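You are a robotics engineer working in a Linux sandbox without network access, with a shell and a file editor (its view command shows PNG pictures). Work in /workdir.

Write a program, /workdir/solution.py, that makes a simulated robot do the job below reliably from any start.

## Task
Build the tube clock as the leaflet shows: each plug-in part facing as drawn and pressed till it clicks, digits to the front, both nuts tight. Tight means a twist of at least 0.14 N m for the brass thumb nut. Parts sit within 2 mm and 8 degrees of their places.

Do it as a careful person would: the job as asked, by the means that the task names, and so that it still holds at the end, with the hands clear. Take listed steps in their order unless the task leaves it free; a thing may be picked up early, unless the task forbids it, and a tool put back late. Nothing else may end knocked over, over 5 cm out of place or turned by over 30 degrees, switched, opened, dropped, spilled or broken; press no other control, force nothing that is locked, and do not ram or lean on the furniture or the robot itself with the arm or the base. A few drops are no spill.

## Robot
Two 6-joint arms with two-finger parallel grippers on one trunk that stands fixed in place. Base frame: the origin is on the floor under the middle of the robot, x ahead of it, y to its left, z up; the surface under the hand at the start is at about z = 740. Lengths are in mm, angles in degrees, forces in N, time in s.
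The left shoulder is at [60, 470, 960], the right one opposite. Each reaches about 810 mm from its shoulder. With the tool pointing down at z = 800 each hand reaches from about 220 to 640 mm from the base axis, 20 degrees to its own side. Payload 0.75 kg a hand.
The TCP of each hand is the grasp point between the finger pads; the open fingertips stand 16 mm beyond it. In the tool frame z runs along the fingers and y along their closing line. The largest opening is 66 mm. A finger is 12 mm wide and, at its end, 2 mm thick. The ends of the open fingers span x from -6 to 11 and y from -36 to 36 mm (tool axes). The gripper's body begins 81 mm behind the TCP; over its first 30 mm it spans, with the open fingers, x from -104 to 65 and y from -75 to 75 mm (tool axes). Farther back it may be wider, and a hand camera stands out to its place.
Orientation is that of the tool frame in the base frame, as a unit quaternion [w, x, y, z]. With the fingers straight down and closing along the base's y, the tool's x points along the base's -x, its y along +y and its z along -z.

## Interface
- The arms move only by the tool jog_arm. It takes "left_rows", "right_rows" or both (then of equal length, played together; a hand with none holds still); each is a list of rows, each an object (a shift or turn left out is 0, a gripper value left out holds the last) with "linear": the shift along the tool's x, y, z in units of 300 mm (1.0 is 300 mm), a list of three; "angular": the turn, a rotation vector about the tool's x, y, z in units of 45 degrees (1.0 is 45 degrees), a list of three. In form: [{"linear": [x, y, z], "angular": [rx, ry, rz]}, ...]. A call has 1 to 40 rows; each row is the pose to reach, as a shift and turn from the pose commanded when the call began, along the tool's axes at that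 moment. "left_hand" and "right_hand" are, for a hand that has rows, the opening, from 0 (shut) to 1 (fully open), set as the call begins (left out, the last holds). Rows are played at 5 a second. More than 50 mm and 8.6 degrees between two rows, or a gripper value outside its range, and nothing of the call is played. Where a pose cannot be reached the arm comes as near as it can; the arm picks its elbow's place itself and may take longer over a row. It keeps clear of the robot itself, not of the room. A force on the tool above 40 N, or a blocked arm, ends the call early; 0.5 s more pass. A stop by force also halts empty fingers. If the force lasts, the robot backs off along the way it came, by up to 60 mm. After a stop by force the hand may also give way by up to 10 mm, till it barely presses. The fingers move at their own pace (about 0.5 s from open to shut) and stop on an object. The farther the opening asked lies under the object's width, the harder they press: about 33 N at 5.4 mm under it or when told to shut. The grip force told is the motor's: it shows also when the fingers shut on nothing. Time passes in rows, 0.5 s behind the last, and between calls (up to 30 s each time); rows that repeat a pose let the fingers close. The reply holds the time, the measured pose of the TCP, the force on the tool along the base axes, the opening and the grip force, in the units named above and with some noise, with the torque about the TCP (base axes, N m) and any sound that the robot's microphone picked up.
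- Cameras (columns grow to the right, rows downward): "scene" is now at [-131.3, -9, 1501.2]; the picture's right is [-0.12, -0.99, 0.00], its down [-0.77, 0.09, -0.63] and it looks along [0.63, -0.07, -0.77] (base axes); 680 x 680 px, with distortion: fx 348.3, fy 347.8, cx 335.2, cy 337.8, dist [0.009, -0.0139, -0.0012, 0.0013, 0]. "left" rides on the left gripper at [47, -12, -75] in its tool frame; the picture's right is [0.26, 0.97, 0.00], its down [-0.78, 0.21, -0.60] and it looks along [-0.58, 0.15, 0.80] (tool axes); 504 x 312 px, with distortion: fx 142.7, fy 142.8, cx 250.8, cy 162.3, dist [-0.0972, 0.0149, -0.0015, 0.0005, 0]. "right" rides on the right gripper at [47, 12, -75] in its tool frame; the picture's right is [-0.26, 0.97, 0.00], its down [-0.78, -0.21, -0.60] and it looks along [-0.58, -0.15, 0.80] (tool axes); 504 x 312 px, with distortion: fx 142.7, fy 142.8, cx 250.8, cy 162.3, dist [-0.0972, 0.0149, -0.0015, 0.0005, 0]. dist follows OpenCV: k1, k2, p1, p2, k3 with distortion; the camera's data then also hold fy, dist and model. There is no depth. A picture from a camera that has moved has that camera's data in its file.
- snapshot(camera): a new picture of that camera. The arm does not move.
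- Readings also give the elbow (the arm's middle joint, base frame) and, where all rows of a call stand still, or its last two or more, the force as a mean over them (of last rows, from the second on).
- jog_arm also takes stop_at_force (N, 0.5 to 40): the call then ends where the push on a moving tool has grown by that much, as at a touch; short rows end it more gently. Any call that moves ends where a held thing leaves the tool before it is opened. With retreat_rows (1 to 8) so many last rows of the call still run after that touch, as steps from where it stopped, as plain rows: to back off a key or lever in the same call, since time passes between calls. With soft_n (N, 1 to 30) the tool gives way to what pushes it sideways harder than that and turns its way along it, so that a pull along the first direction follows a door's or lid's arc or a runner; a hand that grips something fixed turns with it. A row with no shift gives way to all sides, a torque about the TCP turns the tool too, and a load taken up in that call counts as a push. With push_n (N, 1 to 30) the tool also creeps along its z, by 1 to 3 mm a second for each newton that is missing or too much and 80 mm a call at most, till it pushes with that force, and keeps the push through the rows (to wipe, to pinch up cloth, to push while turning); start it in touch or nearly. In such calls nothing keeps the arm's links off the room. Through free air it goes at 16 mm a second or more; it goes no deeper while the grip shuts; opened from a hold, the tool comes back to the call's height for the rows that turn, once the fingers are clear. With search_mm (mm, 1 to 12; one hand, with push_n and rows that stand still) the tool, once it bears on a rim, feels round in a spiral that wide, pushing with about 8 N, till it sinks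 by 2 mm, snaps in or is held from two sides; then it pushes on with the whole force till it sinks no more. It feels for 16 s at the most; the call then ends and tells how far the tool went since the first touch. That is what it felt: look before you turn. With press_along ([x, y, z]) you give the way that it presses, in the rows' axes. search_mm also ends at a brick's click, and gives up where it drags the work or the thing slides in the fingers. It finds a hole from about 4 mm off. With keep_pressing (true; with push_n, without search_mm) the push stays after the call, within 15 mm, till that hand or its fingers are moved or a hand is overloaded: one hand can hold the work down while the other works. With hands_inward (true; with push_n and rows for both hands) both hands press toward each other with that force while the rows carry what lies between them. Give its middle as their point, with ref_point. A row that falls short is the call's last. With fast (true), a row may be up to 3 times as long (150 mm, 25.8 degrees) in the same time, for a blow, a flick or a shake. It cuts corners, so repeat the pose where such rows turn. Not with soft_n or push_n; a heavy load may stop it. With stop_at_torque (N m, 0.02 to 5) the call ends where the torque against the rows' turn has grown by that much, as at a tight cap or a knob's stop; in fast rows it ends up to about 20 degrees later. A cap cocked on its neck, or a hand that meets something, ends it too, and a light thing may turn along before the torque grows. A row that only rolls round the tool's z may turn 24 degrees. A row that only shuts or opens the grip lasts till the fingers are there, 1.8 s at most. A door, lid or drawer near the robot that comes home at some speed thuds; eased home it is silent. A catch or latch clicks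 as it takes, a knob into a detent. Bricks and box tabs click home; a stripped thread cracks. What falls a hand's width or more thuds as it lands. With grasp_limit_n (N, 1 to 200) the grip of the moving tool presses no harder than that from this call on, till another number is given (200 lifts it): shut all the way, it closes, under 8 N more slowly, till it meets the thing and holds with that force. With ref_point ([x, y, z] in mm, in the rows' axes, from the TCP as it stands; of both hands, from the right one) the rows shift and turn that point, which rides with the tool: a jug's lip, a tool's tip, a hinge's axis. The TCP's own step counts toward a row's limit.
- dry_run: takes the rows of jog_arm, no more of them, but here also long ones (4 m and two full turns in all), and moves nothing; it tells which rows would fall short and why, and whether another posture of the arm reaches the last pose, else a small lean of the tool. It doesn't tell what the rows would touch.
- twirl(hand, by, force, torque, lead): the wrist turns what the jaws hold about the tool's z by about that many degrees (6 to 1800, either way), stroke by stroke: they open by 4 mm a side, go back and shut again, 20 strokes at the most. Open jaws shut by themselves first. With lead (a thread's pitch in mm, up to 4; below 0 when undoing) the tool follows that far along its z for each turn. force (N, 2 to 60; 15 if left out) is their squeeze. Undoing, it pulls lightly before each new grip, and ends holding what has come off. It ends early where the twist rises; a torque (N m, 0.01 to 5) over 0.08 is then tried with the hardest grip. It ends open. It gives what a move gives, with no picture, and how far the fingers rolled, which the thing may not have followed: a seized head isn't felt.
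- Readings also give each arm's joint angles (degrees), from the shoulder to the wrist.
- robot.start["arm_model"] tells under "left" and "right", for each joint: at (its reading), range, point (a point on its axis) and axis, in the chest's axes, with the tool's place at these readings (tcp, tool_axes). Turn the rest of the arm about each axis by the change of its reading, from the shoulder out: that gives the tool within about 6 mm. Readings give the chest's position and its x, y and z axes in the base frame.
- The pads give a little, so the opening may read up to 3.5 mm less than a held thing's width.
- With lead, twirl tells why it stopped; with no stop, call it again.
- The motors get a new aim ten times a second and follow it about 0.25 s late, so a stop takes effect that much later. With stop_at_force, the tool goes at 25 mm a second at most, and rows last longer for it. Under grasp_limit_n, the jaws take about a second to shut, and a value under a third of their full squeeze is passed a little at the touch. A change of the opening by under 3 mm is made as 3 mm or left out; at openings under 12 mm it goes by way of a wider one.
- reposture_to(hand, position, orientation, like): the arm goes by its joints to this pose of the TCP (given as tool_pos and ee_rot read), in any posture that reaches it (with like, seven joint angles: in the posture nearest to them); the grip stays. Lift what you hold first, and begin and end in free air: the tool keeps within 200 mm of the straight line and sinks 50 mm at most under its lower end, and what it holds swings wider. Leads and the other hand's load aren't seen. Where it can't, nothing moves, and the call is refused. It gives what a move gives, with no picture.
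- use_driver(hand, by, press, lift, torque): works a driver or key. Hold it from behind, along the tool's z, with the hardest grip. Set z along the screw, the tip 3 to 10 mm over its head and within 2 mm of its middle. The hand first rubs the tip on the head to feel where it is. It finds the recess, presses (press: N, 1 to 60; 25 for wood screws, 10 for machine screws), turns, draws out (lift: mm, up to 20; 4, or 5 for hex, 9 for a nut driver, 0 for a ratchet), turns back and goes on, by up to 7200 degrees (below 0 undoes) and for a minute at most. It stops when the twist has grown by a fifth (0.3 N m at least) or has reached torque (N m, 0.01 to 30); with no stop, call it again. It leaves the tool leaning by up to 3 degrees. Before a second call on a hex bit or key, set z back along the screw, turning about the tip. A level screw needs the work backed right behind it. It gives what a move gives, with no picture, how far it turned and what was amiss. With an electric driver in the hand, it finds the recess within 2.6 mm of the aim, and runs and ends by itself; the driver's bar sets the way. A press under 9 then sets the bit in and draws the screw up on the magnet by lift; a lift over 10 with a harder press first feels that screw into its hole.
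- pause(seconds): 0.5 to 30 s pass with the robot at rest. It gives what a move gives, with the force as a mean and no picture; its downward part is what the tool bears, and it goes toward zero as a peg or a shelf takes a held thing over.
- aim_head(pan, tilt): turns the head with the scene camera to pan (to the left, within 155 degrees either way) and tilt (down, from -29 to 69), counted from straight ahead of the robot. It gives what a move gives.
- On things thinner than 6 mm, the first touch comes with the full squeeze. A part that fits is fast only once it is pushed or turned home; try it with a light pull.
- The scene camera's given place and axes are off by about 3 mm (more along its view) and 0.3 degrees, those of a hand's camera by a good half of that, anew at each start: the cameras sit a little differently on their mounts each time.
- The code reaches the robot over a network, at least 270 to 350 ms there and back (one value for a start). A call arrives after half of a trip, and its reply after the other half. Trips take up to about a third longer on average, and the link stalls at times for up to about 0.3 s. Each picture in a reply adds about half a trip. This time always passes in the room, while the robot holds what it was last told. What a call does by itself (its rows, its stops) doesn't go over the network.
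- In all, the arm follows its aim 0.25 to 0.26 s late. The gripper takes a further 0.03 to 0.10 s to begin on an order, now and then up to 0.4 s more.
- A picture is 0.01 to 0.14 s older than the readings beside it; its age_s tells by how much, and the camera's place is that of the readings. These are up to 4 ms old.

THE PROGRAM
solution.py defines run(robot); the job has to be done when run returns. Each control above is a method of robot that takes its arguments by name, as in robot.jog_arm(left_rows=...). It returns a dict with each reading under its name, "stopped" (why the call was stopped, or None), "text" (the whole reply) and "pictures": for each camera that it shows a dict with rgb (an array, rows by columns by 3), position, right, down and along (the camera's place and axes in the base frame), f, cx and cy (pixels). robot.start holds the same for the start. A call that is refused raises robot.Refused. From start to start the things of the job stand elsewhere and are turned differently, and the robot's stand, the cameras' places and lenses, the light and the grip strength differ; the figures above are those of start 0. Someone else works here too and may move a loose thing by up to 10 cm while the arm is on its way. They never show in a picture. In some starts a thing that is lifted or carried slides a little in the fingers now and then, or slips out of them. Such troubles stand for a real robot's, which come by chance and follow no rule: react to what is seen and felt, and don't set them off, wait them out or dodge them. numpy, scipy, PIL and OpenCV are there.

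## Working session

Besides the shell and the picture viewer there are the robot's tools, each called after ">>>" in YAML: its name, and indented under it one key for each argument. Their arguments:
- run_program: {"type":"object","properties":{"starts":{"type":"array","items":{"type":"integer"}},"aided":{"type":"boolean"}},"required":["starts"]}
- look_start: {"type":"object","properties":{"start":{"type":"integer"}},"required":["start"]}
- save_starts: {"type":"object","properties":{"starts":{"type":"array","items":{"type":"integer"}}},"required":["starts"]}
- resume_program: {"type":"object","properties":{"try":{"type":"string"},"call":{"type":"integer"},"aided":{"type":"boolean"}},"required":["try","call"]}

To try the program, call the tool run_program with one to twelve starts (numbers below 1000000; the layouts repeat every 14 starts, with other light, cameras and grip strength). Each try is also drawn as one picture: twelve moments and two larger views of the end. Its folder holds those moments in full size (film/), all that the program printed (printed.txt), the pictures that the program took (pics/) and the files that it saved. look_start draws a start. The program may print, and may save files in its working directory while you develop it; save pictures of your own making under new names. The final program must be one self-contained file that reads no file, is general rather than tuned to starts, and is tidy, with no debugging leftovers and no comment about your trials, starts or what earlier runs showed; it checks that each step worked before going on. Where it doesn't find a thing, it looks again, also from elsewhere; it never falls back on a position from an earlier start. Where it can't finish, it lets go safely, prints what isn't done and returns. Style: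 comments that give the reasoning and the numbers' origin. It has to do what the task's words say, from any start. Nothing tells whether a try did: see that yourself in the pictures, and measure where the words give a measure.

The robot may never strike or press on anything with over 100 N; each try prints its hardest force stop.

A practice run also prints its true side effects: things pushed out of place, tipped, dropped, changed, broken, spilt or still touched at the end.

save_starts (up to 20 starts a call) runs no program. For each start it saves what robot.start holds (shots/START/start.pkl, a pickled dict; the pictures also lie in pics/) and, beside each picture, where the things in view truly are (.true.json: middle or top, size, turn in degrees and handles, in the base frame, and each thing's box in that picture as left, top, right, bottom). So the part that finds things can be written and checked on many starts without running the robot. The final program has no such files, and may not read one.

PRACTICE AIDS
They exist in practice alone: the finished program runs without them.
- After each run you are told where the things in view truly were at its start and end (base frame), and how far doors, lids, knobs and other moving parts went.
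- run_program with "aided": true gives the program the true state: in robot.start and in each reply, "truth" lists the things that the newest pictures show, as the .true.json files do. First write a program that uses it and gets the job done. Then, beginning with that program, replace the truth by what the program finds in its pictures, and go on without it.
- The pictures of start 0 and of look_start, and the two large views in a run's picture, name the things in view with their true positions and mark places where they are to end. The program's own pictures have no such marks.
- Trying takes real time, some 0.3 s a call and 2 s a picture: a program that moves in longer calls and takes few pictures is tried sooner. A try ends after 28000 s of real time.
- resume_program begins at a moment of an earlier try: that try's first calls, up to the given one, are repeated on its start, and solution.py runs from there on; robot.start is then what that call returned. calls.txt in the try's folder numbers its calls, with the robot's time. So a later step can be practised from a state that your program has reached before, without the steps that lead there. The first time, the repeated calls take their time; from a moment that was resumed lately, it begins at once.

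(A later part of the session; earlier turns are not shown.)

```bash
cd /workdir; cat src/40_look.py src/50_arm.py
```

```text
def finger_points(points, opening, sign):
    return (points + (0, opening / 2, 0)) * (1, sign, 1)


def finger_mask(lens, mount, opening):
    """The pixels of a hand's picture that its own fingers and body fill."""
    mask = np.zeros((lens.height, lens.width), np.uint8)
    steps = np.linspace(0, 1, 6, endpoint=False)[:, None]
    for piece in FINGER:
        for sign in (1, -1):
            points = carry(inv(mount), finger_points(piece, opening, sign))
            points[:, 2] = np.maximum(points[:, 2], 2)
            flat = (points[:, :2] / points[:, 2:]).astype(np.float32)
            hull = points[cv2.convexHull(flat, returnPoints=False)[:, 0]][:, None]
            rim = (hull * (1 - steps) + np.roll(hull, -1, 0) * steps).reshape(-1, 3)
            cv2.fillPoly(mask, [np.round(lens.pixels(rim) * 8).astype(np.int32)], 1, shift=3)
    mask[int(0.86 * lens.height):] = 1
    return grow(mask, 2)


def stencil(shot, solids, frame, soft):
    """The model as this picture would show it under even light: its window, its cover and its colours."""
    seen = inv(shot.camera) @ frame
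    left, top, right, bottom = window = shot.lens.window(carry(seen, corners_of(solids)), 5)
    if min(right - left, bottom - top) < 6:
        return window, np.zeros((1, 1), np.float32), None
    label, _, faces = draw(solids, seen, shot.lens, window)
    colours = np.vstack([np.zeros((1, 3), np.float32), nominal(faces)])[label].mean(0)
    return window, (label > 0).mean(0, dtype=np.float32), blur(colours, np.hypot(soft, shot.lens.blur))


def sums(image, window, reach, weights):
    """The sum of the picture times the weights, for each shift of the window by up to reach rows and columns."""
    rows, columns = np.broadcast_to(np.ceil(reach).astype(int), 2)
    left, top, right, bottom = np.add(window, (-columns, -rows, columns, rows))
    height, width = image.shape[:2]
    part = cv2.copyMakeBorder(image[max(top, 0):bottom, max(left, 0):right], max(-top, 0), max(bottom - height, 0),
                              max(-left, 0), max(right - width, 0), cv2.BORDER_CONSTANT)
    return cv2.matchTemplate(part, weights.astype(np.float32), cv2.TM_CCORR)


def best_shift(shot, frame, window, body, scores):
    """The best score, and the pose moved on its own level to where that was."""
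    row, column = np.subtract(np.unravel_index(scores.argmax(), scores.shape), np.floor_divide(scores.shape, 2))
    rows, columns = np.nonzero(body)
    middle = np.array([window[0] + columns.mean(), window[1] + rows.mean()])
    before, after = shot.on_level([middle, middle + (column, row)], frame[2, 3] + 8)
    return float(scores.max()), shifted(frame, after - before)


def slide(shot, solids, frame, reach, soft=1.0):
    """Finds a thing by the pattern within its outline, up to reach pixels from frame."""
    window, body, colours = stencil(shot, solids, frame, soft)
    if body.sum() < 8:
        return 0.0, frame
    drawn = colours + (1 - blur(body, np.hypot(soft, shot.lens.blur)))[..., None] * shot.usual_colour(window)
    drawn = (drawn - Match.spread(drawn, body, 4 + soft)) * body[..., None]
    image, energy = shot.detail(soft)
    scale = np.sqrt((sums(energy, window, reach, body) + 20 * body.sum()) * (drawn ** 2).sum() + 1e-6)
    return best_shift(shot, frame, window, body, sums(image, window, reach, drawn) / scale)


def spot(shot, solids, frame, reach, soft=0.6):
    """Finds a small thing by how it stands out from the table, up to reach pixels from frame.

    The score is the share of the contrast there that the model explains in its own colours.
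    """
    window, body, colours = stencil(shot, solids, frame, soft)
    if body.sum() < 4:
        return 0.0, frame
    body = blur(body, np.hypot(soft, shot.lens.blur))
    near = np.minimum(8 * blur(body, 2.0), 1)
    free, ground, contrast, products = shot.contrast(np.sqrt(body.sum()), soft)

    def total(image, weights):
        return sums(image, window, reach, weights)

    # With the picture as ground * (1 - body) + gain * colours, all terms of the squared error are sums.
    energy = total(products[0], near)
    bare = energy + 2 * total(products[1], body) + total(products[2], body ** 2)
    overlap = total(contrast, colours) + total(ground, colours * body[..., None])
    own = total(free, (colours ** 2).sum(-1)) + 1e-3
    light = total(ground, np.dstack([near / 3] * 3)) / (total(free, near) + 1e-3) / TABLE_GREY
    gain = np.clip(overlap / own, 0.7 * light, 1.4 * light)
    error = bare - 2 * gain * overlap + gain ** 2 * own
    return best_shift(shot, frame, window, body > 0.1, (energy - error) / (energy + 40 * near.sum()))


def from_above(shot, middle, span, grain):
    """A part of the table as a camera in the same place would show it looking straight down, grain mm to the pixel."""
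    eye, corner = shot.camera[:3, 3], middle[:2] + span
    size = np.ceil(2 * np.asarray(span) / grain).astype(int)
    lens = Lens({"rgb": np.empty(size), "f": (eye[2] - TABLE) / grain,
                 "cx": (corner[1] - eye[1]) / grain, "cy": (corner[0] - eye[0]) / grain})
    camera = pose(eye, np.array([-Y, -X, -Z]).T)
    at = shot.pixels(carry(camera, np.dstack([lens.flat, np.ones(size)]))).astype(np.float32)
    hidden = cv2.remap(shot.hidden.astype(np.uint8), at, None, cv2.INTER_NEAREST, borderValue=1) > 0
    return Shot(cv2.remap(blur(shot.image, 0.7), at, None, cv2.INTER_LINEAR), lens, camera, hidden)


def specks(shot, middle, span):
    """Places on the table within span of middle where something small stands out, the plainest first."""
    size = 18 * shot.lens.focus[0] / norm(middle - shot.camera[:3, 3])
    strength = blur(np.linalg.norm(shot.contrast(size, 0.6)[2], axis=-1), size / 4)
    rows, columns = np.nonzero((strength == cv2.dilate(strength, np.ones((5, 5)))) & (strength > 7))
    order = np.argsort(-strength[rows, columns])
    places = shot.on_level(np.c_[columns, rows][order], TABLE + 6) - Z * 6
    ahead = carry(inv(shot.camera), places)[:, 2] > 0
    return places[ahead & (np.abs(places - middle)[:, :2] < span).all(1)]


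def distinct(found, kind, count):
    """The best few of a list of (score, pose) that are not the same find twice."""
    best = []
    for score, frame in sorted(found, key=first_of, reverse=True):
        if len(best) < count and all(apart(frame, other) > max(14, kind.size[-2])
                                     or (kind.large and frame[:2, 0] @ other[:2, 0] < 0) for _, other in best):
            best.append((score, frame))
    return best


def search_large(shot, kind, sketch, middle, span):
    """The likeliest poses of a large thing within span (x and y) of middle, at any turn, as (score, pose)."""
    above, found = from_above(shot, middle, np.add(span, 120), 3.5), []
    # Tall things lean away from the camera, so the model is drawn anew for each 320 mm of the table's width.
    strips = int(span[1] / 160) + 1
    for y in middle[1] + span[1] * ((2 * np.arange(strips) + 1) / strips - 1):
        reach = np.array([span[0], span[1] / strips]) / 3.5
        found += [slide(above, sketch, level(middle[0], y, TABLE + kind.rest, yaw), reach) for yaw in kind.turns]
    return distinct(found, kind, 3)


def search_small(shot, kind, places):
    """The likeliest poses of a small thing within 10 mm of these places, at any turn, as (score, pose)."""
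    return distinct([spot(shot, kind.solids, level(*place, yaw), 10 * shot.lens.focus[0] / norm(place - shot.camera[:3, 3]))
                     for place in places for yaw in kind.turns], kind, 6)


def merit(match, solids):
    """How well a small thing fits, on the mean with free colours and with its own; 0 where it is far too bright or dark."""
    plain = Match(match.shot, solids, match.frame, 1.2, stiff=1e5)
    if min(match.shown, plain.shown) < 0.3:
        return 0.0
    light = plain.gain * TABLE_GREY / match.shot.usual_colour((0, 0, None, match.shot.lens.height * 2 // 3)).mean()
    return (match.score + plain.score) / 2 if 0.3 < light < 2.2 else 0.0


def recognise(shot, kind, frame, span, turns, known=True):
    """The best (merit, pose) of a small thing seen from near by, within span of frame and about at one of these turns.

    Near-square parts fit fairly well a quarter turn round, so each quarter is tried in full.  Sheen can make a dark
    part stand out less than the hand's shadow does, so a known pose is also tried as it is and by its pattern.
    """
    scale, quarters = shot.lens.focus[0] / norm(frame[:3, 3] - shot.camera[:3, 3]), {}
    for yaw in turns:
        found = spot(shot, kind.solids, frame @ level(0, 0, 0, yaw), span * scale)
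        quarters.setdefault(round(yaw / 90) % 4, []).append(found)
    starts = [max(quarter, key=first_of)[1] for quarter in quarters.values()]
    if known:
        patterns = [slide(shot, kind.solids, frame @ level(0, 0, 0, 90 * quarter), 8 * scale) for quarter in quarters]
        starts += [frame] + [found for _, found in sorted(patterns, key=first_of)[-2:]]
    matches = [fit(shot, kind.solids, start, (4, 4, *ON_TABLE, 0.01 if kind.round else 10), (2, 1, 0)) for start in starts]
    return max(((merit(match, kind.solids), upright(match.frame, frame[2, 3])) for match in matches), key=first_of)


def stripe_angle(shot, frame):
    """How far round a tube's foot its stripe lies from the front of frame; None where no stripe stands out."""
    angles = np.arange(-50, 50.1, 0.5)
    ring = np.radians(angles)
    points = [np.c_[8.9 * np.sin(ring), -8.9 * np.cos(ring), np.full(len(ring), z)] for z in np.arange(8, 16, 0.5)]
    at = shot.pixels(carry(frame, points))[..., ::-1].transpose(2, 0, 1)
    rows = map_coordinates(shot.image.mean(2), at)[map_coordinates(shot.hidden * 1.0, at, order=1).max(1) < 0.05]
    if len(rows) < 3:
        return None
    # The stripe is 17 degrees wide, so each place is compared with those 18 degrees to either side.
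    rise = blur(np.median(rows[:, 36:-36] - (rows[:, :-72] + rows[:, 72:]) / 2, 0)[None], 6)[0]
    return float(angles[36 + rise.argmax()]) if rise.max() > 4 else None


def find_mount(lens, grey, mount):
    """Shifts a camera's mount until the open fingers' straight edges fall where the picture shows them."""
    grey, given = blur(grey, 0.7), mount
    for reach in (7, 4, 2.5):
        steps, rows, misses = np.arange(-reach, reach, 0.1), [np.eye(3) * 0.2], [0.2 * gap(given, mount)[:3]]
        for (tip, root), outside in FINGER_EDGES:
            for sign in (1, -1):
                points = finger_points(np.linspace(tip, root, 14), WIDEST, sign)
                at, *others = (lens.pixels(carry(inv(shifted(mount, by)), points)) for by in (0 * X, X, Y, Z))
                across = (at[-1] - at[0])[::-1] * (1, -1) / norm(at[-1] - at[0])
                across *= np.sign(across @ (np.multiply(outside, (sign, 1))))
                spots = at[:, None] + steps[:, None] * across
                beyond, before = (map_coordinates(grey, (spots + k * across).T[::-1]).T for k in (0.7, -0.7))
                rise = beyond - before
                found = (rise.max(1) > 8) & (rise.argmax(1) % (len(steps) - 1) > 0)
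                if found.sum() > 5:
                    for half in np.array_split(np.flatnonzero(found), 2):
                        rows.append([[(other - at)[half].mean(0) @ across for other in others]])
                        misses.append([np.median(steps[rise.argmax(1)[half]])])
        mount = shifted(mount, np.linalg.lstsq(np.vstack(rows), np.concatenate(misses), rcond=None)[0])
    return mount


# ----------------------------------------------------------------------------
# The arms.
# ----------------------------------------------------------------------------

# Link lengths as robot.start["arm_model"] gives them.
UPPER_ARM, FOREARM, HAND = np.array([59.55, 0.0, 300.0]), 300.0, 199.7
TOOL_DOWN = np.diag([-1.0, 1.0, -1.0])
WIDEST = 66.0
# The joints' ranges from the same model, less a few degrees; the wrist is kept bent, off its singular line.
LOWEST, HIGHEST = np.array([-120.0, -60, 14, -110, 6, -170]), np.array([120.0, 68, 150, 110, 122, 170])
# Friction: a joint stays put until its order leads by SLACK degrees, and then stops within SCATTER.
SLACK = np.array([0.11, 0.8, 0.32, 0.2, 0.12, 0.12])
SCATTER = np.array([0.06, 0.07, 0.11, 0.1, 0.14, 0.14])
# N m for each degree by which an order leads its joint, from force readings against a fixed stop.
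STIFFNESS = np.array([1.6, 4.6, 4.0, 1.0, 2.1, 0.25])
SHOULDER, WRIST = np.eye(6)[[1, 5]]


def quaternion_axes(quaternion):
    w, x, y, z = quaternion
    return Rotation.from_quat([x, y, z, w]).as_matrix()


def heading_vector(heading):
    return turn(Z * heading)[:, 0]


def heading_of(vector):
    return float(np.degrees(np.arctan2(vector[1], vector[0])))


def pointing(heading, lean=0.0, toward=None):
    """Tool axes with the camera on the near side as one looks along heading, and the fingers
    leaning from straight down toward that heading or another one."""
    way = heading_vector(heading if toward is None else toward)
    return turn(np.cross(way, Z) * lean) @ turn(Z * heading) @ TOOL_DOWN


def camera_pose(picture):
    left, _, right = np.linalg.svd(np.stack([picture["right"], picture["down"], picture["along"]], 1))
    return pose(picture["position"], left @ right)


class Kinematics:
    """An arm's six joints, counted about the base's z or y when all stand at 0."""

    def __init__(self, shoulder):
        self.shoulder = np.asarray(shoulder, float)

    def chain(self, joints):
        """The tool's pose and its Jacobian (mm and degrees for a degree)."""
        axes, place, lines = np.eye(3), self.shoulder, []
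        for angle, axis, link in zip(joints, (Z, Y, Y, Z, Y, Z), (0 * Z, UPPER_ARM, FOREARM * Z, 0 * Z, 0 * Z, HAND * Z)):
            lines.append((axes @ axis, place))
            axes = axes @ turn(axis * angle)
            place = place + axes @ link
        directions, points = np.array(lines).transpose(1, 0, 2)
        return pose(place, axes), np.c_[np.radians(np.cross(directions, place - points)), directions].T

    def forward(self, joints):
        return self.chain(joints)[0]

    def inverse(self, tool):
        """The joints for a pose with the elbow up and the wrist bent down, or None beyond reach."""
        wrist = tool[:3, 3] - HAND * tool[:3, 2] - self.shoulder
        out, far, upper = np.hypot(*wrist[:2]), norm(wrist), norm(UPPER_ARM)
        cosine = (upper ** 2 + far ** 2 - FOREARM ** 2) / (2 * upper * far)
        if abs(cosine) >= 1:
            return None
        waist = np.degrees(np.arctan2(wrist[1], wrist[0]))
        first = np.arctan2(out, wrist[2]) - np.arccos(cosine)
        second = np.degrees(np.arctan2(out - upper * np.sin(first), wrist[2] - upper * np.cos(first)))
        shoulder = np.degrees(first - np.arctan2(UPPER_ARM[0], UPPER_ARM[2]))
        rest = (turn(Z * waist) @ turn(Y * second)).T @ tool[:3, :3]
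        roll, bend, spin = np.degrees([np.arctan2(rest[1, 2], rest[0, 2]), np.arccos(np.clip(rest[2, 2], -1, 1)),
                                       np.arctan2(rest[2, 1], -rest[2, 0])])
        return np.array([waist, shoulder, second - shoulder, roll, bend, spin])


class Arm(Kinematics):
    """An arm with its camera.  Poses are those of the real fingers, not the ones that the motors tell."""

    def __init__(self, link, side):
        start = link.robot.start
        super().__init__(np.add(start["chest position"], start["arm_model"][side]["point"][1]))
        self.link, self.side = link, side
        self.signs = np.ones(6) if side == "right" else np.array([-1.0, 1, 1, -1, 1, -1])
        self.offsets, self.stand, self.bend = np.zeros(6), np.zeros(3), np.eye(4)
        self.read(start)
        self.order = self.joints.copy()
        self.sag, self.slack = np.zeros(6), SLACK.copy()
        self.unsure = np.array([np.diag([0.3, 0.2 * slack]) ** 2 for slack in SLACK])
        self.lens = Lens(start["pictures"][side])
        self.told_mount = inv(self.forward(self.joints)) @ camera_pose(start["pictures"][side])
        self.mount = self.told_mount.copy()
        self.brightest = np.zeros((self.lens.height, self.lens.width), np.float32)
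        self.views, self.parked = [], False
        # What the hand holds and by which grip, its pose in the tool's frame now and when it was taken,
        # whether it has met anything since, and whether the robot has told of its loss.
        self.held = self.grasp = self.hold = self.taken = None
        self.pushed = self.emptied = False
        link.arms.append(self)

    def read(self, reply):
        """The joint readings are rounded to 0.1 degrees, a millimetre at the tool; the pose sharpens them."""
        joints = np.delete(reply[self.side + "_joint angles"], 2) * self.signs
        told = pose(reply[self.side + "_tool_pos"], quaternion_axes(reply[self.side + "_ee_rot"]))
        tool, jacobian = self.chain(joints)
        weights = 1 / np.array([0.1, 0.1, 0.1, 0.05, 0.05, 0.05])
        rows = np.vstack([jacobian * weights[:, None], np.eye(6) / 0.04])
        self.joints = joints + np.linalg.lstsq(rows, np.r_[gap(told, tool) * weights, np.zeros(6)], rcond=None)[0]
        self.force = np.array(reply[self.side + "_wrist_force"], float)
        self.torque = np.array(reply[self.side + "_torque"], float)
        self.opening = float(reply[self.side + "_opening"])

    def tool_at(self, joints):
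        return shifted(self.forward(joints + self.offsets), self.stand) @ self.bend

    @property
    def tool(self):
        return self.tool_at(self.joints)

    def solve(self, tool):
        joints = self.inverse(shifted(tool, -self.stand) @ inv(self.bend))
        return None if joints is None else joints - self.offsets

    def joints_for(self, tool):
        joints = self.solve(tool)
        if joints is None:
            raise Trouble(f"a pose is beyond the {self.side} arm's reach")
        return joints

    def leeway(self, tool):
        """By how many degrees the joints stay inside their ranges at this pose; below 0 it is out of reach."""
        joints = self.solve(tool)
        return -90.0 if joints is None else float(np.minimum(joints - LOWEST, HIGHEST - joints).min())

    def outward(self, point):
        return heading_of(point - self.shoulder)

    def play(self, orders, **options):
        """Sends a list of joint orders as rows.  Gives the last reply."""
        steps, last, self.parked = [], self.order, False
        for order in orders:
            step = gap(self.forward(order), self.forward(last))
            count = int(max(norm(step[:3]) / 44, norm(step[3:]) / 7.8)) + 1
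            steps += [last + (order - last) * (k + 1) / count for k in range(count)]
            last = order
        for first in range(0, len(steps), 40):
            part, back = steps[first:first + 40], inv(self.forward(self.order))
            moves = [back @ self.forward(order) for order in part]
            rows = [{"linear": (move[:3, 3] / 300).tolist(), "angular": (turn_of(move) / 45).tolist()} for move in moves]
            reply = self.link.call("jog_arm", **{self.side + "_rows": rows}, **options)
            self.order = part[-1]
            # After a stop the robot takes the measured pose as its order.
            if reply["stopped"] or "out of reach" in reply["text"]:
                self.order = self.joints.copy()
                self.emptied = self.emptied or "left the tool" in str(reply["stopped"])
                reply["short"] = True
                break
        return reply

    def follow(self, path, hold=2, free=True, **options):
        """Takes the joints along a path, each led by its slack, and then eases them.

        Only a move through free air tells anything about sag and slack.
        """
        orders, last, way = [], self.joints, np.zeros(6)
        start = self.joints
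        for joints in path:
            moving = np.abs(joints - last) > SCATTER / 2
            way = np.where(moving, np.sign(joints - last), way)
            last = np.where(moving, joints, last)
            orders.append(joints + self.sag + way * self.slack)
        reply = self.play(orders + orders[-1:] * hold + [path[-1] + self.sag], **options)
        if "force on the tool" in str(reply["stopped"]):
            raise Trouble(f"the {self.side} hand has met something")
        if free and "short" not in reply:
            self.learn(path[-1] - self.joints, way, np.abs(path[-1] - start).max())
        return reply

    def learn(self, short, way, travel):
        """A Kalman step for each joint's sag and slack, from how far it fell short."""
        for k in range(6):
            self.unsure[k] += np.diag([0.015 + 0.01 * min(travel, 30), 0.001 * min(travel, 30)]) ** 2
            if way[k]:
                effect = np.array([1.0, way[k]])
                gain = self.unsure[k] @ effect / (effect @ self.unsure[k] @ effect + SCATTER[k] ** 2)
                self.sag[k] += gain[0] * short[k]
                self.slack[k] = np.clip(self.slack[k] + gain[1] * short[k], SLACK[k] / 2, SLACK[k] * 2)
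                self.unsure[k] -= np.outer(gain, effect @ self.unsure[k])

    def line(self, target, pace=30.0, first=None):
        """Joint positions along the straight way to a pose."""
        first = self.joints if first is None else first
        start, goal = self.tool_at(first), self.joints_for(target)
        spin = goal[5] - first[5]
        step = gap(target @ pose(axes=turn(-Z * spin)), start)
        count = int(max(norm(step[:3]) / pace, norm(step[3:]) / 5, abs(spin) / 6.5)) + 1
        path = []
        for k in range(1, count):
            joints = self.solve(nudged(start, step * k / count) @ pose(axes=turn(Z * spin * k / count)))
            even = first + (goal - first) * k / count
            if joints is None or (np.minimum(joints - LOWEST, HIGHEST - joints)[:5] < 0).any():
                joints = even
            joints[5] = even[5] + wrap(joints[5] - even[5])
            path.append(joints)
        return path + [goal]

    def move(self, *targets, pace=30.0, **options):
        path = [self.joints]
        for target in targets:
            path += self.line(target, pace, path[-1])
        return self.follow(path[1:], **options)

    def settle(self, target, within=0.6, tries=4, height=0.5):
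        """Moves to a pose again and again until the readings have the fingers there; height is that error's weight."""
        for _ in range(tries):
            miss = gap(target, self.tool)
            if norm(miss[:3] * (1, 1, height)) < within and norm(miss[3:]) < 0.7:
                break
            self.move(target, pace=12)

    def lead(self, force, torque=(0, 0, 0)):
        """By how much the orders must lead the joints for the tool to exert this force and torque."""
        jacobian = self.chain(self.joints)[1]
        return (np.degrees(force) @ jacobian[:3] / 1000 + np.asarray(torque) @ jacobian[3:]) / STIFFNESS

    def press(self, force, at=(0, 0, 0), rows=6, **options):
        """Builds up a force at a point of the tool.  A plain order to go down would push sideways too, half as hard."""
        lead = self.lead(force, np.cross(self.tool[:3, :3] @ at, force) / 1000)
        lead += np.clip(lead, -self.slack, self.slack) * 0.7
        start, end = self.order, self.joints + self.sag + lead
        ramp = [start + (end - start) * (k + 1) / rows for k in range(rows)]
        return self.play(ramp + [end] * 3, **options)

    def dipped(self, joints, by):
        """The joints with the tool let down so far by the shoulder alone."""
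        return joints + SHOULDER * by / -self.chain(joints)[1][2, 1]

    def dip(self, by):
        """Lets the tool down with only one joint moving, which strays half as far as a straight move does."""
        end = self.order + SHOULDER * (self.dipped(self.joints, by) + self.sag + self.slack - self.order)
        return self.play([self.order + (end - self.order) * share for share in (0.5, 0.7, 0.85, 1, 1, 1)])

    def ease(self):
        """Takes all push off the tool, so that it does not spring aside when it comes free."""
        rest = self.joints + self.sag
        return self.play([(self.order + rest) / 2] + [rest] * 3)

    def grip(self, opening, **options):
        return self.play([self.order] * 3, **{self.side + "_hand": opening / WIDEST}, **options)

    def look(self):
        picture = self.link.call("snapshot", camera=self.side)["pictures"][self.side]
        if self.opening > WIDEST - 0.5:
            self.brightest = np.maximum(self.brightest, picture["rgb"].mean(2, dtype=np.float32))
        return Shot(picture["rgb"], self.lens, self.tool @ self.mount, finger_mask(self.lens, self.mount, self.opening))


class Link:
    """The way to the robot.  latched tells whether the last sound was a part clicking home, not one coming free."""

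    def __init__(self, robot):
        self.robot, self.arms, self.latched = robot, [], False

    def call(self, name, **arguments):
        reply = getattr(self.robot, name)(**arguments)
        heard = str(reply.get("heard"))
        if "snap" in heard or "pop" in heard:
            self.latched = heard.rfind("snap") > heard.rfind("pop")
        if "left_tool_pos" in reply:
            for arm in self.arms:
                arm.read(reply)
        return reply
```

```bash
cd /workdir; cat src/55_room.py src/60_calib.py src/70_bench.py src/75_plan.py
```

```text
# ----------------------------------------------------------------------------
# Keeping clear.  The hand is a cloud of points and each thing an upright box.
# ----------------------------------------------------------------------------


def box_points(low, high, spacing):
    """Points on the faces of a box."""
    lines = [np.linspace(a, b, int((b - a) / spacing) + 2) for a, b in zip(low, high)]
    grid = np.stack(np.meshgrid(*lines), -1).reshape(-1, 3)
    return grid[((grid == low) | (grid == high)).any(1)]


# The body as the robot's description gives it, drawn on to the wrist, and the camera's housing.
BODY_POINTS = np.vstack([box_points((-104, -75, -111), (65, 75, -81), 20), box_points((-50, -50, -230), (65, 50, -111), 30),
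                         [(x, y, z) for x, z in ((31, -88), (47, -75), (63, -62), (77, -81)) for y in (-35, -12, 12, 35)]])
# One finger, from its 2 mm end back to the slide: the corners of its section at each depth.
FINGER_POINTS = np.array([(x, y, z) for z in (16, 12, 8, 3, -3, -10, -20, -32, -45, -60)
                          for x in np.linspace(-2 - 0.36 * (16 - z), 10 + 0.2 * (16 - z), 4)
                          for y in (0.1 * (16 - z), 2.5 + 0.44 * (16 - z))])


def hand_points(opening):
    return np.vstack([finger_points(FINGER_POINTS, opening, 1), finger_points(FINGER_POINTS, opening, -1), BODY_POINTS])


def room_around(points, boxes):
    """The least distance from points to boxes, each the pose of its foot and a size as in Kind."""
    least = np.inf
    for frame, size in boxes:
        at = np.abs(carry(inv(frame), points) - Z * size[-1] / 2)
        out = at - (*size[:2], size[2] / 2) if len(size) == 3 else np.c_[np.hypot(*at.T[:2]) - size[0], at[:, 2] - size[1] / 2]
        least = min(least, (np.linalg.norm(np.maximum(out, 0), axis=1) + np.minimum(out.max(1), 0)).min())
    return float(least)


def raised(arm, tool, by):
    """The pose so much higher, drawn in toward the shoulder as far as the arm's reach asks."""
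    for back in range(0, 200, 5):
        higher = shifted(tool, Z * by - heading_vector(arm.outward(tool[:3, 3])) * back)
        if arm.leeway(higher) > 0:
            return higher
    return tool


def travel(arm, target, boxes, load=None, margin=22.0):
    """Takes the hand to a pose by the lowest way that keeps it and its load (points in the tool's frame) clear.

    The margin is twice what the soft joints sag on a long move.
    """
    points = hand_points(arm.opening) if load is None else np.vstack([hand_points(arm.opening), load])

    def room(tool):
        cloud = carry(tool, points)
        return min(room_around(cloud, boxes), cloud[:, 2].min() - TABLE)

    start, best = arm.tool, None
    lower = min(start[2, 3], target[2, 3])
    for rise in range(0, 281, 20):
        ends = [raised(arm, tool, max(lower + rise - tool[2, 3], 0)) for tool in (start, target)]
        least = min(room(arm.tool_at(joints)) for joints in [arm.solve(ends[0])] + arm.line(ends[1], 20, arm.solve(ends[0]))
                    if joints is not None)
        if best is None or least > best[0] + 1:
            best = least, ends
        if least > margin:
            break
    over_start, over_target = best[1]
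    if norm(gap(over_start, start)) > 1:
        reply = arm.move(over_start, over_target)
    else:
        reply = arm.move(over_target)
    if norm(gap(over_target, target)) > 1 and not reply["stopped"]:
        reply = arm.move(target, pace=20)
    return reply


def view_pose(arm, point, distance, spin=0.0, lean=0.0, toward=0.0):
    """A tool pose that has the point in the free upper half of the hand's picture.

    spin and toward count from the line that leads out from the shoulder.  The tool leans out
    farther where the arm would not reach otherwise.
    """
    out = arm.outward(point)
    sight = np.array([-0.12, -np.sign(arm.mount[1, 3]) * 0.08, 1.0])
    for more in range(0, 60, 4):
        axes = turn(np.cross(heading_vector(out), Z) * more) @ pointing(out + spin, lean, out + toward)
        tool = pose(point - axes @ (sight * distance + arm.mount[:3, 3]), axes)
        if arm.leeway(tool) > 2:
            return tool
    return None


def calibrate(arms, anchors):
    """Finds the joints' zero errors from views of the base, which stands flat on the table.

    Each view is (joints, the base as the camera saw it, its information matrix, the number of the
    place where the base stood).  anchors holds a guess (x, y, yaw) for each place; better ones come back.
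    """
    arms = [arm for arm in arms if arm.views]
    count = 14 * len(arms)
    # The robot's description allows for some degrees at the joints, and 6 mm or so in the head camera's guess.
    doubts = np.r_[np.tile([1.5, 1.5, 1.5, 3, 3, 3, 1, 1, 1, 0.2, 0.2, 0.2, 4, 4], len(arms)), np.tile([6, 6, 1], len(anchors))]
    guess = np.r_[np.zeros(count), np.ravel(anchors)]
    floor = np.diag([0.4, 0.4, 0.4, 0.3, 0.3, 0.1]) ** 2
    views = [(arm, joints, seen, np.linalg.inv(np.linalg.cholesky(4 * np.linalg.inv(sure) + floor)), place)
             for arm in arms for joints, seen, sure, place in arm.views]

    def misses(scaled):
        values = guess + scaled * doubts
        for arm, own in zip(arms, values[:count].reshape(-1, 14)):
            arm.offsets, arm.bend, arm.stand = own[:6], pose(own[6:9], turn(own[9:12])), np.r_[own[12:], 0]
        stood = [level(x, y, TABLE, yaw) for x, y, yaw in values[count:].reshape(-1, 3)]
        return np.concatenate([white @ gap(arm.tool_at(joints) @ arm.mount @ seen, stood[place])
                               for arm, joints, seen, white, place in views] + [scaled])

    scaled = least_squares(misses, np.zeros(len(guess)), loss="soft_l1", f_scale=2, max_nfev=15).x
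    misses(scaled)
    return (guess + scaled * doubts)[count:].reshape(-1, 3)


def find_blur(shot, solids, frame):
    """Cameras differ in sharpness; this keeps the blur with which the drawing fits best."""
    scores = {}
    for shot.lens.blur in (0.45, 0.55, 0.65, 0.8, 1.0, 1.25):
        match = Match(shot, solids, frame)
        scores[shot.lens.blur] = ((match.image - match.drawn) ** 2 * match.weight[..., None]).sum() / match.weight.sum()
    shot.lens.blur = min(scores, key=scores.get)


# ----------------------------------------------------------------------------
# What is known of the bench.
# ----------------------------------------------------------------------------

# The part of the table that the arms reach, as its middle and its half sizes.
BENCH, BENCH_SPAN = np.array([515.0, -50.0, TABLE]), np.array([275.0, 470.0])
# Small parts lie on the wooden table, which ends some 400 mm to the left; the dark gap there would pass for one.
SMALL_BENCH, SMALL_SPAN = np.array([515.0, -135.0, TABLE]), np.array([275.0, 435.0])
# With the fingers leaning by 45 degrees a hand reaches the table this far from its shoulder.
FARTHEST = 740.0


class Thing:
    """A part; frame is the pose of its foot, on the base once it is mounted and else in the room."""

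    def __init__(self, kind, frame, racked=False):
        self.kind, self.frame, self.racked = kind, frame, racked
        # A nut is snug once it is down and done once it is tight; a tube is done once it is seen to face the front.
        self.snug, self.done, self.tries = False, False, 0

    @property
    def perched(self):
        """Whether it lies loose on the base, whose board is higher than anything else that parts rest on."""
        return self.frame[2, 3] > TABLE + BOARD - 1

    def cloud(self):
        size = self.kind.size
        return box_points((-size[0], -size[-2], 0), (size[0], size[-2], size[-1]), 15)


class Bench:
    def __init__(self, link):
        self.link, self.lens = link, Lens(link.robot.start["pictures"]["scene"])
        self.lens.blur, self.amiss = 0.6, np.zeros(3)
        self.base = self.rack = self.rest = None
        self.loose, self.mounted = [], []
        # All specks in the last survey, and those that were there beside the parts before any was touched.
        self.clutter, self.fixtures = np.zeros((0, 3)), None
        # Where a part was sought in vain, and where each kind of part was last lost.
        self.failures, self.lost = [], {}

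    def wanted(self, name):
        """The places on the base that still lack this kind of part."""
        return [level(*place) for place in dict(STEPS)[name]
                if not any(thing.kind.name == name and apart(thing.frame, pose(place)) < 5 for thing in self.mounted)]

    def of_kind(self, name):
        return [thing for thing in self.loose if thing.kind.part == name]

    def racked(self):
        return [thing for thing in self.loose if thing.racked]

    def clock(self):
        """The model of the base with what is on it."""
        return BASE + [solid.moved(*thing.frame[:3, 3]) for thing in self.mounted for solid in thing.kind.solids]

    def stock(self):
        """The model of the rack with the tubes that are left in it."""
        return RACK + [solid.moved(*(inv(self.rack) @ tube.frame)[:3, 3]) for tube in self.racked() for solid in TUBE_SKETCH]

    def boxes(self, but=None):
        """All that the hands must keep clear of."""
        boxes = [(thing.frame, thing.kind.size) for thing in self.loose if thing is not but]
        if self.base is not None and (but is None or but.kind.name != "base"):
            boxes += [(self.base, KINDS["base"].size)] + [(self.base @ level(x, RING_Y, 0), (12, RING_TOP)) for x in RINGS]
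            boxes += [(self.base @ level(side * STUD_X, STUD_Y, 0), (2.5, STUD)) for side in (1, -1)]
            boxes += [(self.base @ thing.frame, thing.kind.size) for thing in self.mounted if thing is not but]
        if self.rest is not None and (but is None or but.kind.name != "plate"):
            boxes.append((self.rest, (85, 30, 12)))
        return boxes + ([] if self.rack is None else [(self.rack, KINDS["rack"].size)])

    def picture(self):
        picture = self.link.call("snapshot", camera="scene")["pictures"]["scene"]
        return Shot(picture["rgb"], self.lens, shifted(camera_pose(picture), self.amiss))

    def mend(self, by):
        """Corrects all that the head camera has told by a shift that the hands have found."""
        self.amiss, self.clutter = self.amiss + by, self.clutter + by
        for thing in self.loose:
            thing.frame = shifted(thing.frame, by)
        if self.fixtures is not None:
            self.fixtures = [place + by for place in self.fixtures]
        self.rack, self.rest = (None if frame is None else shifted(frame, by) for frame in (self.rack, self.rest))

    def find_large(self, shot, kind, solids, sketch=None):
        """The pose at which a large thing fits a picture best, if it fits well."""
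        best = 0.3, None
        for score, frame in search_large(shot, kind, sketch or kind.sketch, BENCH, BENCH_SPAN):
            match = fit(shot, solids, frame, (20, 20, *ON_TABLE, 10), (2, 1, 0), judged=0)
            if score * match.score > best[0] and match.shown > 0.5:
                best = score * match.score, upright(match.frame, frame[2, 3])
        return best[1]

    def find_again(self, shot, kind, solids, frame):
        """Looks where a large thing stood before it looks everywhere."""
        if frame is not None:
            match = fit(shot, solids, upright(frame, TABLE), (10, 10, *ON_TABLE, 5), (2, 1, 0), judged=0)
            if match.score > 0.55:
                return upright(match.frame, TABLE)
        return self.find_large(shot, kind, solids, None if solids is kind.solids else solids)

    def move_base(self, base):
        """What lies loose on the base goes with it."""
        for thing in self.loose:
            if thing.perched:
                thing.frame = base @ inv(self.base) @ thing.frame
        self.base = base

    def move_rack(self, rack):
        """The rack looks the same half a turn round; its tubes go with it the shorter way."""
        if rack[:2, 0] @ self.rack[:2, 0] < 0:
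            rack = rack @ level(0, 0, 0, 180)
        for tube in self.racked():
            tube.frame = rack @ inv(self.rack) @ tube.frame
        self.rack = rack

    def find_base(self, shot):
        base = self.find_again(shot, KINDS["base"], self.clock() if self.mounted else BASE, self.base)
        if base is not None:
            self.move_base(base)
        return base is not None

    def find_rack(self, shot):
        if self.rack is None:
            rack = self.rack = self.find_large(shot, KINDS["rack"], FULL_RACK)
            if rack is not None:
                self.loose += [Thing(KINDS["tube"], rack @ level(x, y, RACK_FLOOR), True) for x, y in HOLES]
        else:
            rack = self.find_again(shot, KINDS["rack"], self.stock(), self.rack)
            if rack is not None:
                self.move_rack(rack)
        return rack is not None

    def find_plate(self, shot):
        plate = self.find_large(shot, KINDS["plate"], RESTING_PLATE)
        if plate is not None:
            self.loose.append(Thing(KINDS["plate"], plate))
            self.rest = upright(plate, TABLE)

    def find_small(self, shot, middle, span):
        """Hands the specks out to the kinds of part still missing, the best fits first."""
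        places = [place for place in specks(shot, middle, span) if all(norm(place - other) > 10 for other in self.fixtures or [])
                  and min(norm((place - arm.shoulder)[:2]) for arm in self.link.arms) < FARTHEST][:45]
        offers = []
        for name in filter(self.missing, LIES):
            found = [] if name == "tube" else [entry for entry in search_small(shot, KINDS[name], places) if entry[0] > 0.55]
            if name in self.lost:
                # A part that has fallen may look like anything from afar; the nearer specks are the likelier.
                found += [(0.55 - norm(place - self.lost[name]) / 3000, pose(place)) for place in places]
            offers += [(score, Thing(KINDS[name], frame)) for score, frame in found]
        for _, thing in sorted(offers, key=lambda offer: 0.12 * self.misses(offer[1]) - offer[0]):
            if (self.missing(thing.kind.name) and self.misses(thing) < 3
                    and room_around(carry(thing.frame, [5 * Z]), self.boxes()) > 4):
                self.loose.append(thing)

    def misses(self, thing):
        return sum(name == thing.kind.part and apart(frame, thing.frame) < 14 for name, frame in self.failures)

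    def put_by(self, thing):
        """Notes that a part was not found or not gripped at its place.  It may be there all the same, or lie askew."""
        self.failures.append((thing.kind.part, thing.frame))
        self.lost.setdefault(thing.kind.part, thing.frame[:3, 3])
        if thing.perched and self.misses(thing) >= 3:
            self.loose.remove(thing)

    def missing(self, name):
        return len(self.of_kind(name)) < len(self.wanted(name))

    def bare(self, shot):
        """A picture without the large things that have been found."""
        shot = shot.without(shot.cover(self.clock(), self.base, 1))
        if self.rack is not None:
            shot = shot.without(shot.cover(self.stock(), self.rack, 1))
        for plate in self.of_kind("plate"):
            shot = shot.without(shot.cover([Solid((0, 0, 108, 29), -12, 3, "gold")], plate.frame, 1))
        return shot

    def survey(self, shot):
        """Takes stock anew in a picture of the whole bench, whose base has been found."""
        self.loose = [thing for thing in self.loose if thing.racked or thing.perched]
        self.find_rack(shot.without(shot.cover(self.clock(), self.base, 1)))
        if self.missing("plate"):
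            self.find_plate(self.bare(shot))
        shot = self.bare(shot)
        self.clutter = specks(shot, BENCH, BENCH_SPAN)[:45]
        self.find_small(shot, SMALL_BENCH, SMALL_SPAN)
        if self.fixtures is None and not self.lost and not any(map(self.missing, LIES)):
            self.fixtures = [place for place in specks(shot, SMALL_BENCH, SMALL_SPAN)
                             if room_around([place + 5 * Z], self.boxes()) > 10]


# ----------------------------------------------------------------------------
# Choosing a grip: one that an arm can reach and has room for, both where the
# thing lies and where it is to go.
# ----------------------------------------------------------------------------

# The outline of a finger's pad, from 35 mm up round the tip and back.
PAD = np.vstack([np.linspace(a, b, 40) for a, b in (((-14.6, 0, -18), (-2, 0, 16)), ((-2, 0, 16), (10, 0, 16)),
                                                    ((10, 0, 16), (17, 0, -18)))])
TIP = np.array([4.0, 0.0, 16.0])
# Leaning to the camera's side, the hand clears the table up to 45 degrees; the other way its long side dips early.
LEANS = (0, 5, 10, 15, 20, 25, 30, 35, 40, 45, -5, -10, -15, -20)
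ALL_ROUND = np.arange(0, 360, 15)
# How high above a part's foot the fingertips end.  A module sinks 2 mm into its socket before it needs a push, and
# its board ends at 7 mm: held at 3 mm it has 4 mm in the pads.
TIP_HEIGHTS = {"chip": 3.0, "red module": 3.2, "blue module": 3.2, "buzzer": 4.8, "sleeve": 8.0, "nut": 2.5, "tube": 45.0}
DEEP_GRIPS = ("sleeve", "tube", "plate")


class Grip:
    """The tool's pose in a thing's frame, with its lowest point at low and the pads centred on point below top."""

    def __init__(self, point, axes, low, top, width, gape, cost):
        pad = PAD @ axes.T
        lift = low - pad[:, 2].min()
        touching = pad[pad[:, 2] + lift < top]
        self.tool = pose((*(point - (touching.min(0) + touching.max(0))[:2] / 2), lift), axes)
        self.pivot = np.array([*point, (max(low, 0) + top) / 2])
        self.low, self.width, self.opening, self.cost = low, width, min(width + gape, WIDEST), cost


def grips(thing, rough=False):
    """The ways to hold a thing; rough ones only serve to bring it nearer."""
    kind = thing.kind
    if kind.name == "base":
        # The base is wider than the hand opens.  The notch between its two middle rings is near its centre.
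        return [Grip((0, RING_Y), pointing(heading, lean), BOARD + 3, RING_TOP, 19, 15, 0.5 * abs(lean))
                for heading in (0, 180) for lean in LEANS if abs(lean) <= 20]
    if kind.name == "plate":
        # The fingers go into two holes and take the web between them; a finger fits a hole up to 34 degrees of lean.
        return [Grip((x, RING_Y), pointing(heading, lean) @ turn(X * roll), -4, 3, width, 18,
                     0.003 * x * x + 0.15 * abs(lean) + 0.5 * abs(roll))
                for x, width in ((0, 5), (30.5, 14), (-30.5, 14), (61, 5), (-61, 5)) for heading in (90, 270)
                for lean in (0, 8, 15, 20, 25, 30, 34, -8, -15) for roll in (0, 6, -6, 12, -12)]
    if kind.fallen and not rough:
        return [rolling_grip(kind, lean) for lean in (45, 40, 35, 30)]
    low, top = TIP_HEIGHTS.get(kind.name, 2.5), min(kind.size[-1], 62)
    if len(kind.size) == 2:
        sides = [(heading, kind.size[0], 0) for heading in ALL_ROUND]
    elif rough:
        # A light part turns square to the pads when they meet it a little askew.
        sides = [(90 * k + askew, kind.size[1 - k % 2], askew) for k in range(4) for askew in (0, 8, -8, 15, -15)]
    else:
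        sides = [(0, kind.size[1], 0), (180, kind.size[1], 0)]
    steepest = 45 if rough else 15 if kind.name in PLUGS else 25
    # On the base the rings leave no room for a wide opening.
    gape = 8 if thing.perched else 14
    # Held off its middle, a part can be got from close beside something else.
    return [Grip(heading_vector(heading)[:2] * aside, pointing(heading, lean), min(low, 2.5) if rough and low < 10 else low, top,
                 2 * half, gape, 0.15 * abs(lean) + 0.1 * max(-lean, 0) + 0.3 * abs(askew) + 0.5 * max(lean - 40, 0) + 3 * abs(aside))
            for heading, half, askew in sides if half < 25 for lean in LEANS if lean <= steepest
            for aside in ((0, 3.5, -3.5) if rough and abs(lean) <= 10 else [0])]


def rolling_grip(kind, lean):
    """A grip that leans along y, to roll a fallen part by leaning back.  The tips stay 2 mm inside the part's far side."""
    grip = Grip((0, 0), pointing(90, lean), 2.5, kind.size[-1], 2 * kind.size[0], 14, 0.0)
    grip.tool[1, 3] -= max(carry(grip.tool, PAD)[:, 1].max() + 2 - kind.size[-2], 0)
    return grip


def rolled(kind, angle):
    """The pose in which a fallen part stands on the edge of its far side."""
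    axes, half = turn(-X * angle), np.array([0, kind.size[-2], kind.size[-1] / 2])
    return pose(Z * (np.abs(axes[2]) @ half), axes) @ pose(-Z * half[2])


def reach_cost(arm, tool, lift=0.0):
    """Counts against a pose near the end of a joint's range, where the arm is stretched and least exact."""
    joints = arm.solve(tool)
    if joints is None or (lift and arm.leeway(shifted(tool, Z * lift)) < 0):
        return np.inf
    leeway = np.minimum(joints - LOWEST, HIGHEST - joints).min()
    return np.inf if leeway < 0 else 0.3 * max(14 - leeway, 0) + 0.01 * abs(joints[5])


def room_cost(tool, opening, boxes, least=1.5):
    """Counts against a pose with little room round the hand."""
    cloud = carry(tool, hand_points(opening))
    body = cloud[-len(BODY_POINTS):]
    room = min(room_around(cloud, boxes), room_around(body, boxes) - 5, body[:, 2].min() - TABLE - 5)
    # The leaflets stand along the far edge of the mats, 690 mm out, and lean back by some 20 degrees.
    beyond = (body[:, 0] - 690 - 0.35 * (body[:, 2] - TABLE)).max()
    return np.inf if room < least else 1.5 * max(6 - room, 0) + 0.2 * max(beyond + 15, 0)


def plan(arms, thing, goals, boxes, rough, misses):
    """The best (arm, grip, goal) to take a thing to one of the goals, each (cost, pose); None if there is none.

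    After a miss the costs are shuffled a little, so that the next try is with another grip and from another side.
    """
    chance = np.random.default_rng(misses)
    offers = [(grip.cost + reach_cost(arm, thing.frame @ grip.tool, 15) + 6 * misses * chance.random(), arm, grip)
              for grip in grips(thing, rough) for arm in arms]
    best = np.inf, None
    for cost, arm, grip in sorted(offers, key=first_of):
        if cost >= best[0]:
            break
        start = thing.frame @ grip.tool
        cost += room_cost(start, grip.opening, boxes)
        if cost >= best[0]:
            continue
        spin = arm.solve(start)[5]
        ends = [(extra + reach_cost(arm, goal @ grip.tool, 25), goal) for extra, goal in goals if cost + extra < best[0]]
        for more, goal in sorted(ends, key=first_of):
            if cost + more >= best[0]:
                break
            more += 0.01 * abs(arm.solve(goal @ grip.tool)[5] - spin) + room_cost(goal @ grip.tool, grip.width + 7, boxes, 0.5)
            if cost + more < best[0]:
                best = cost + more, (arm, grip, goal)
    return best[1]
```

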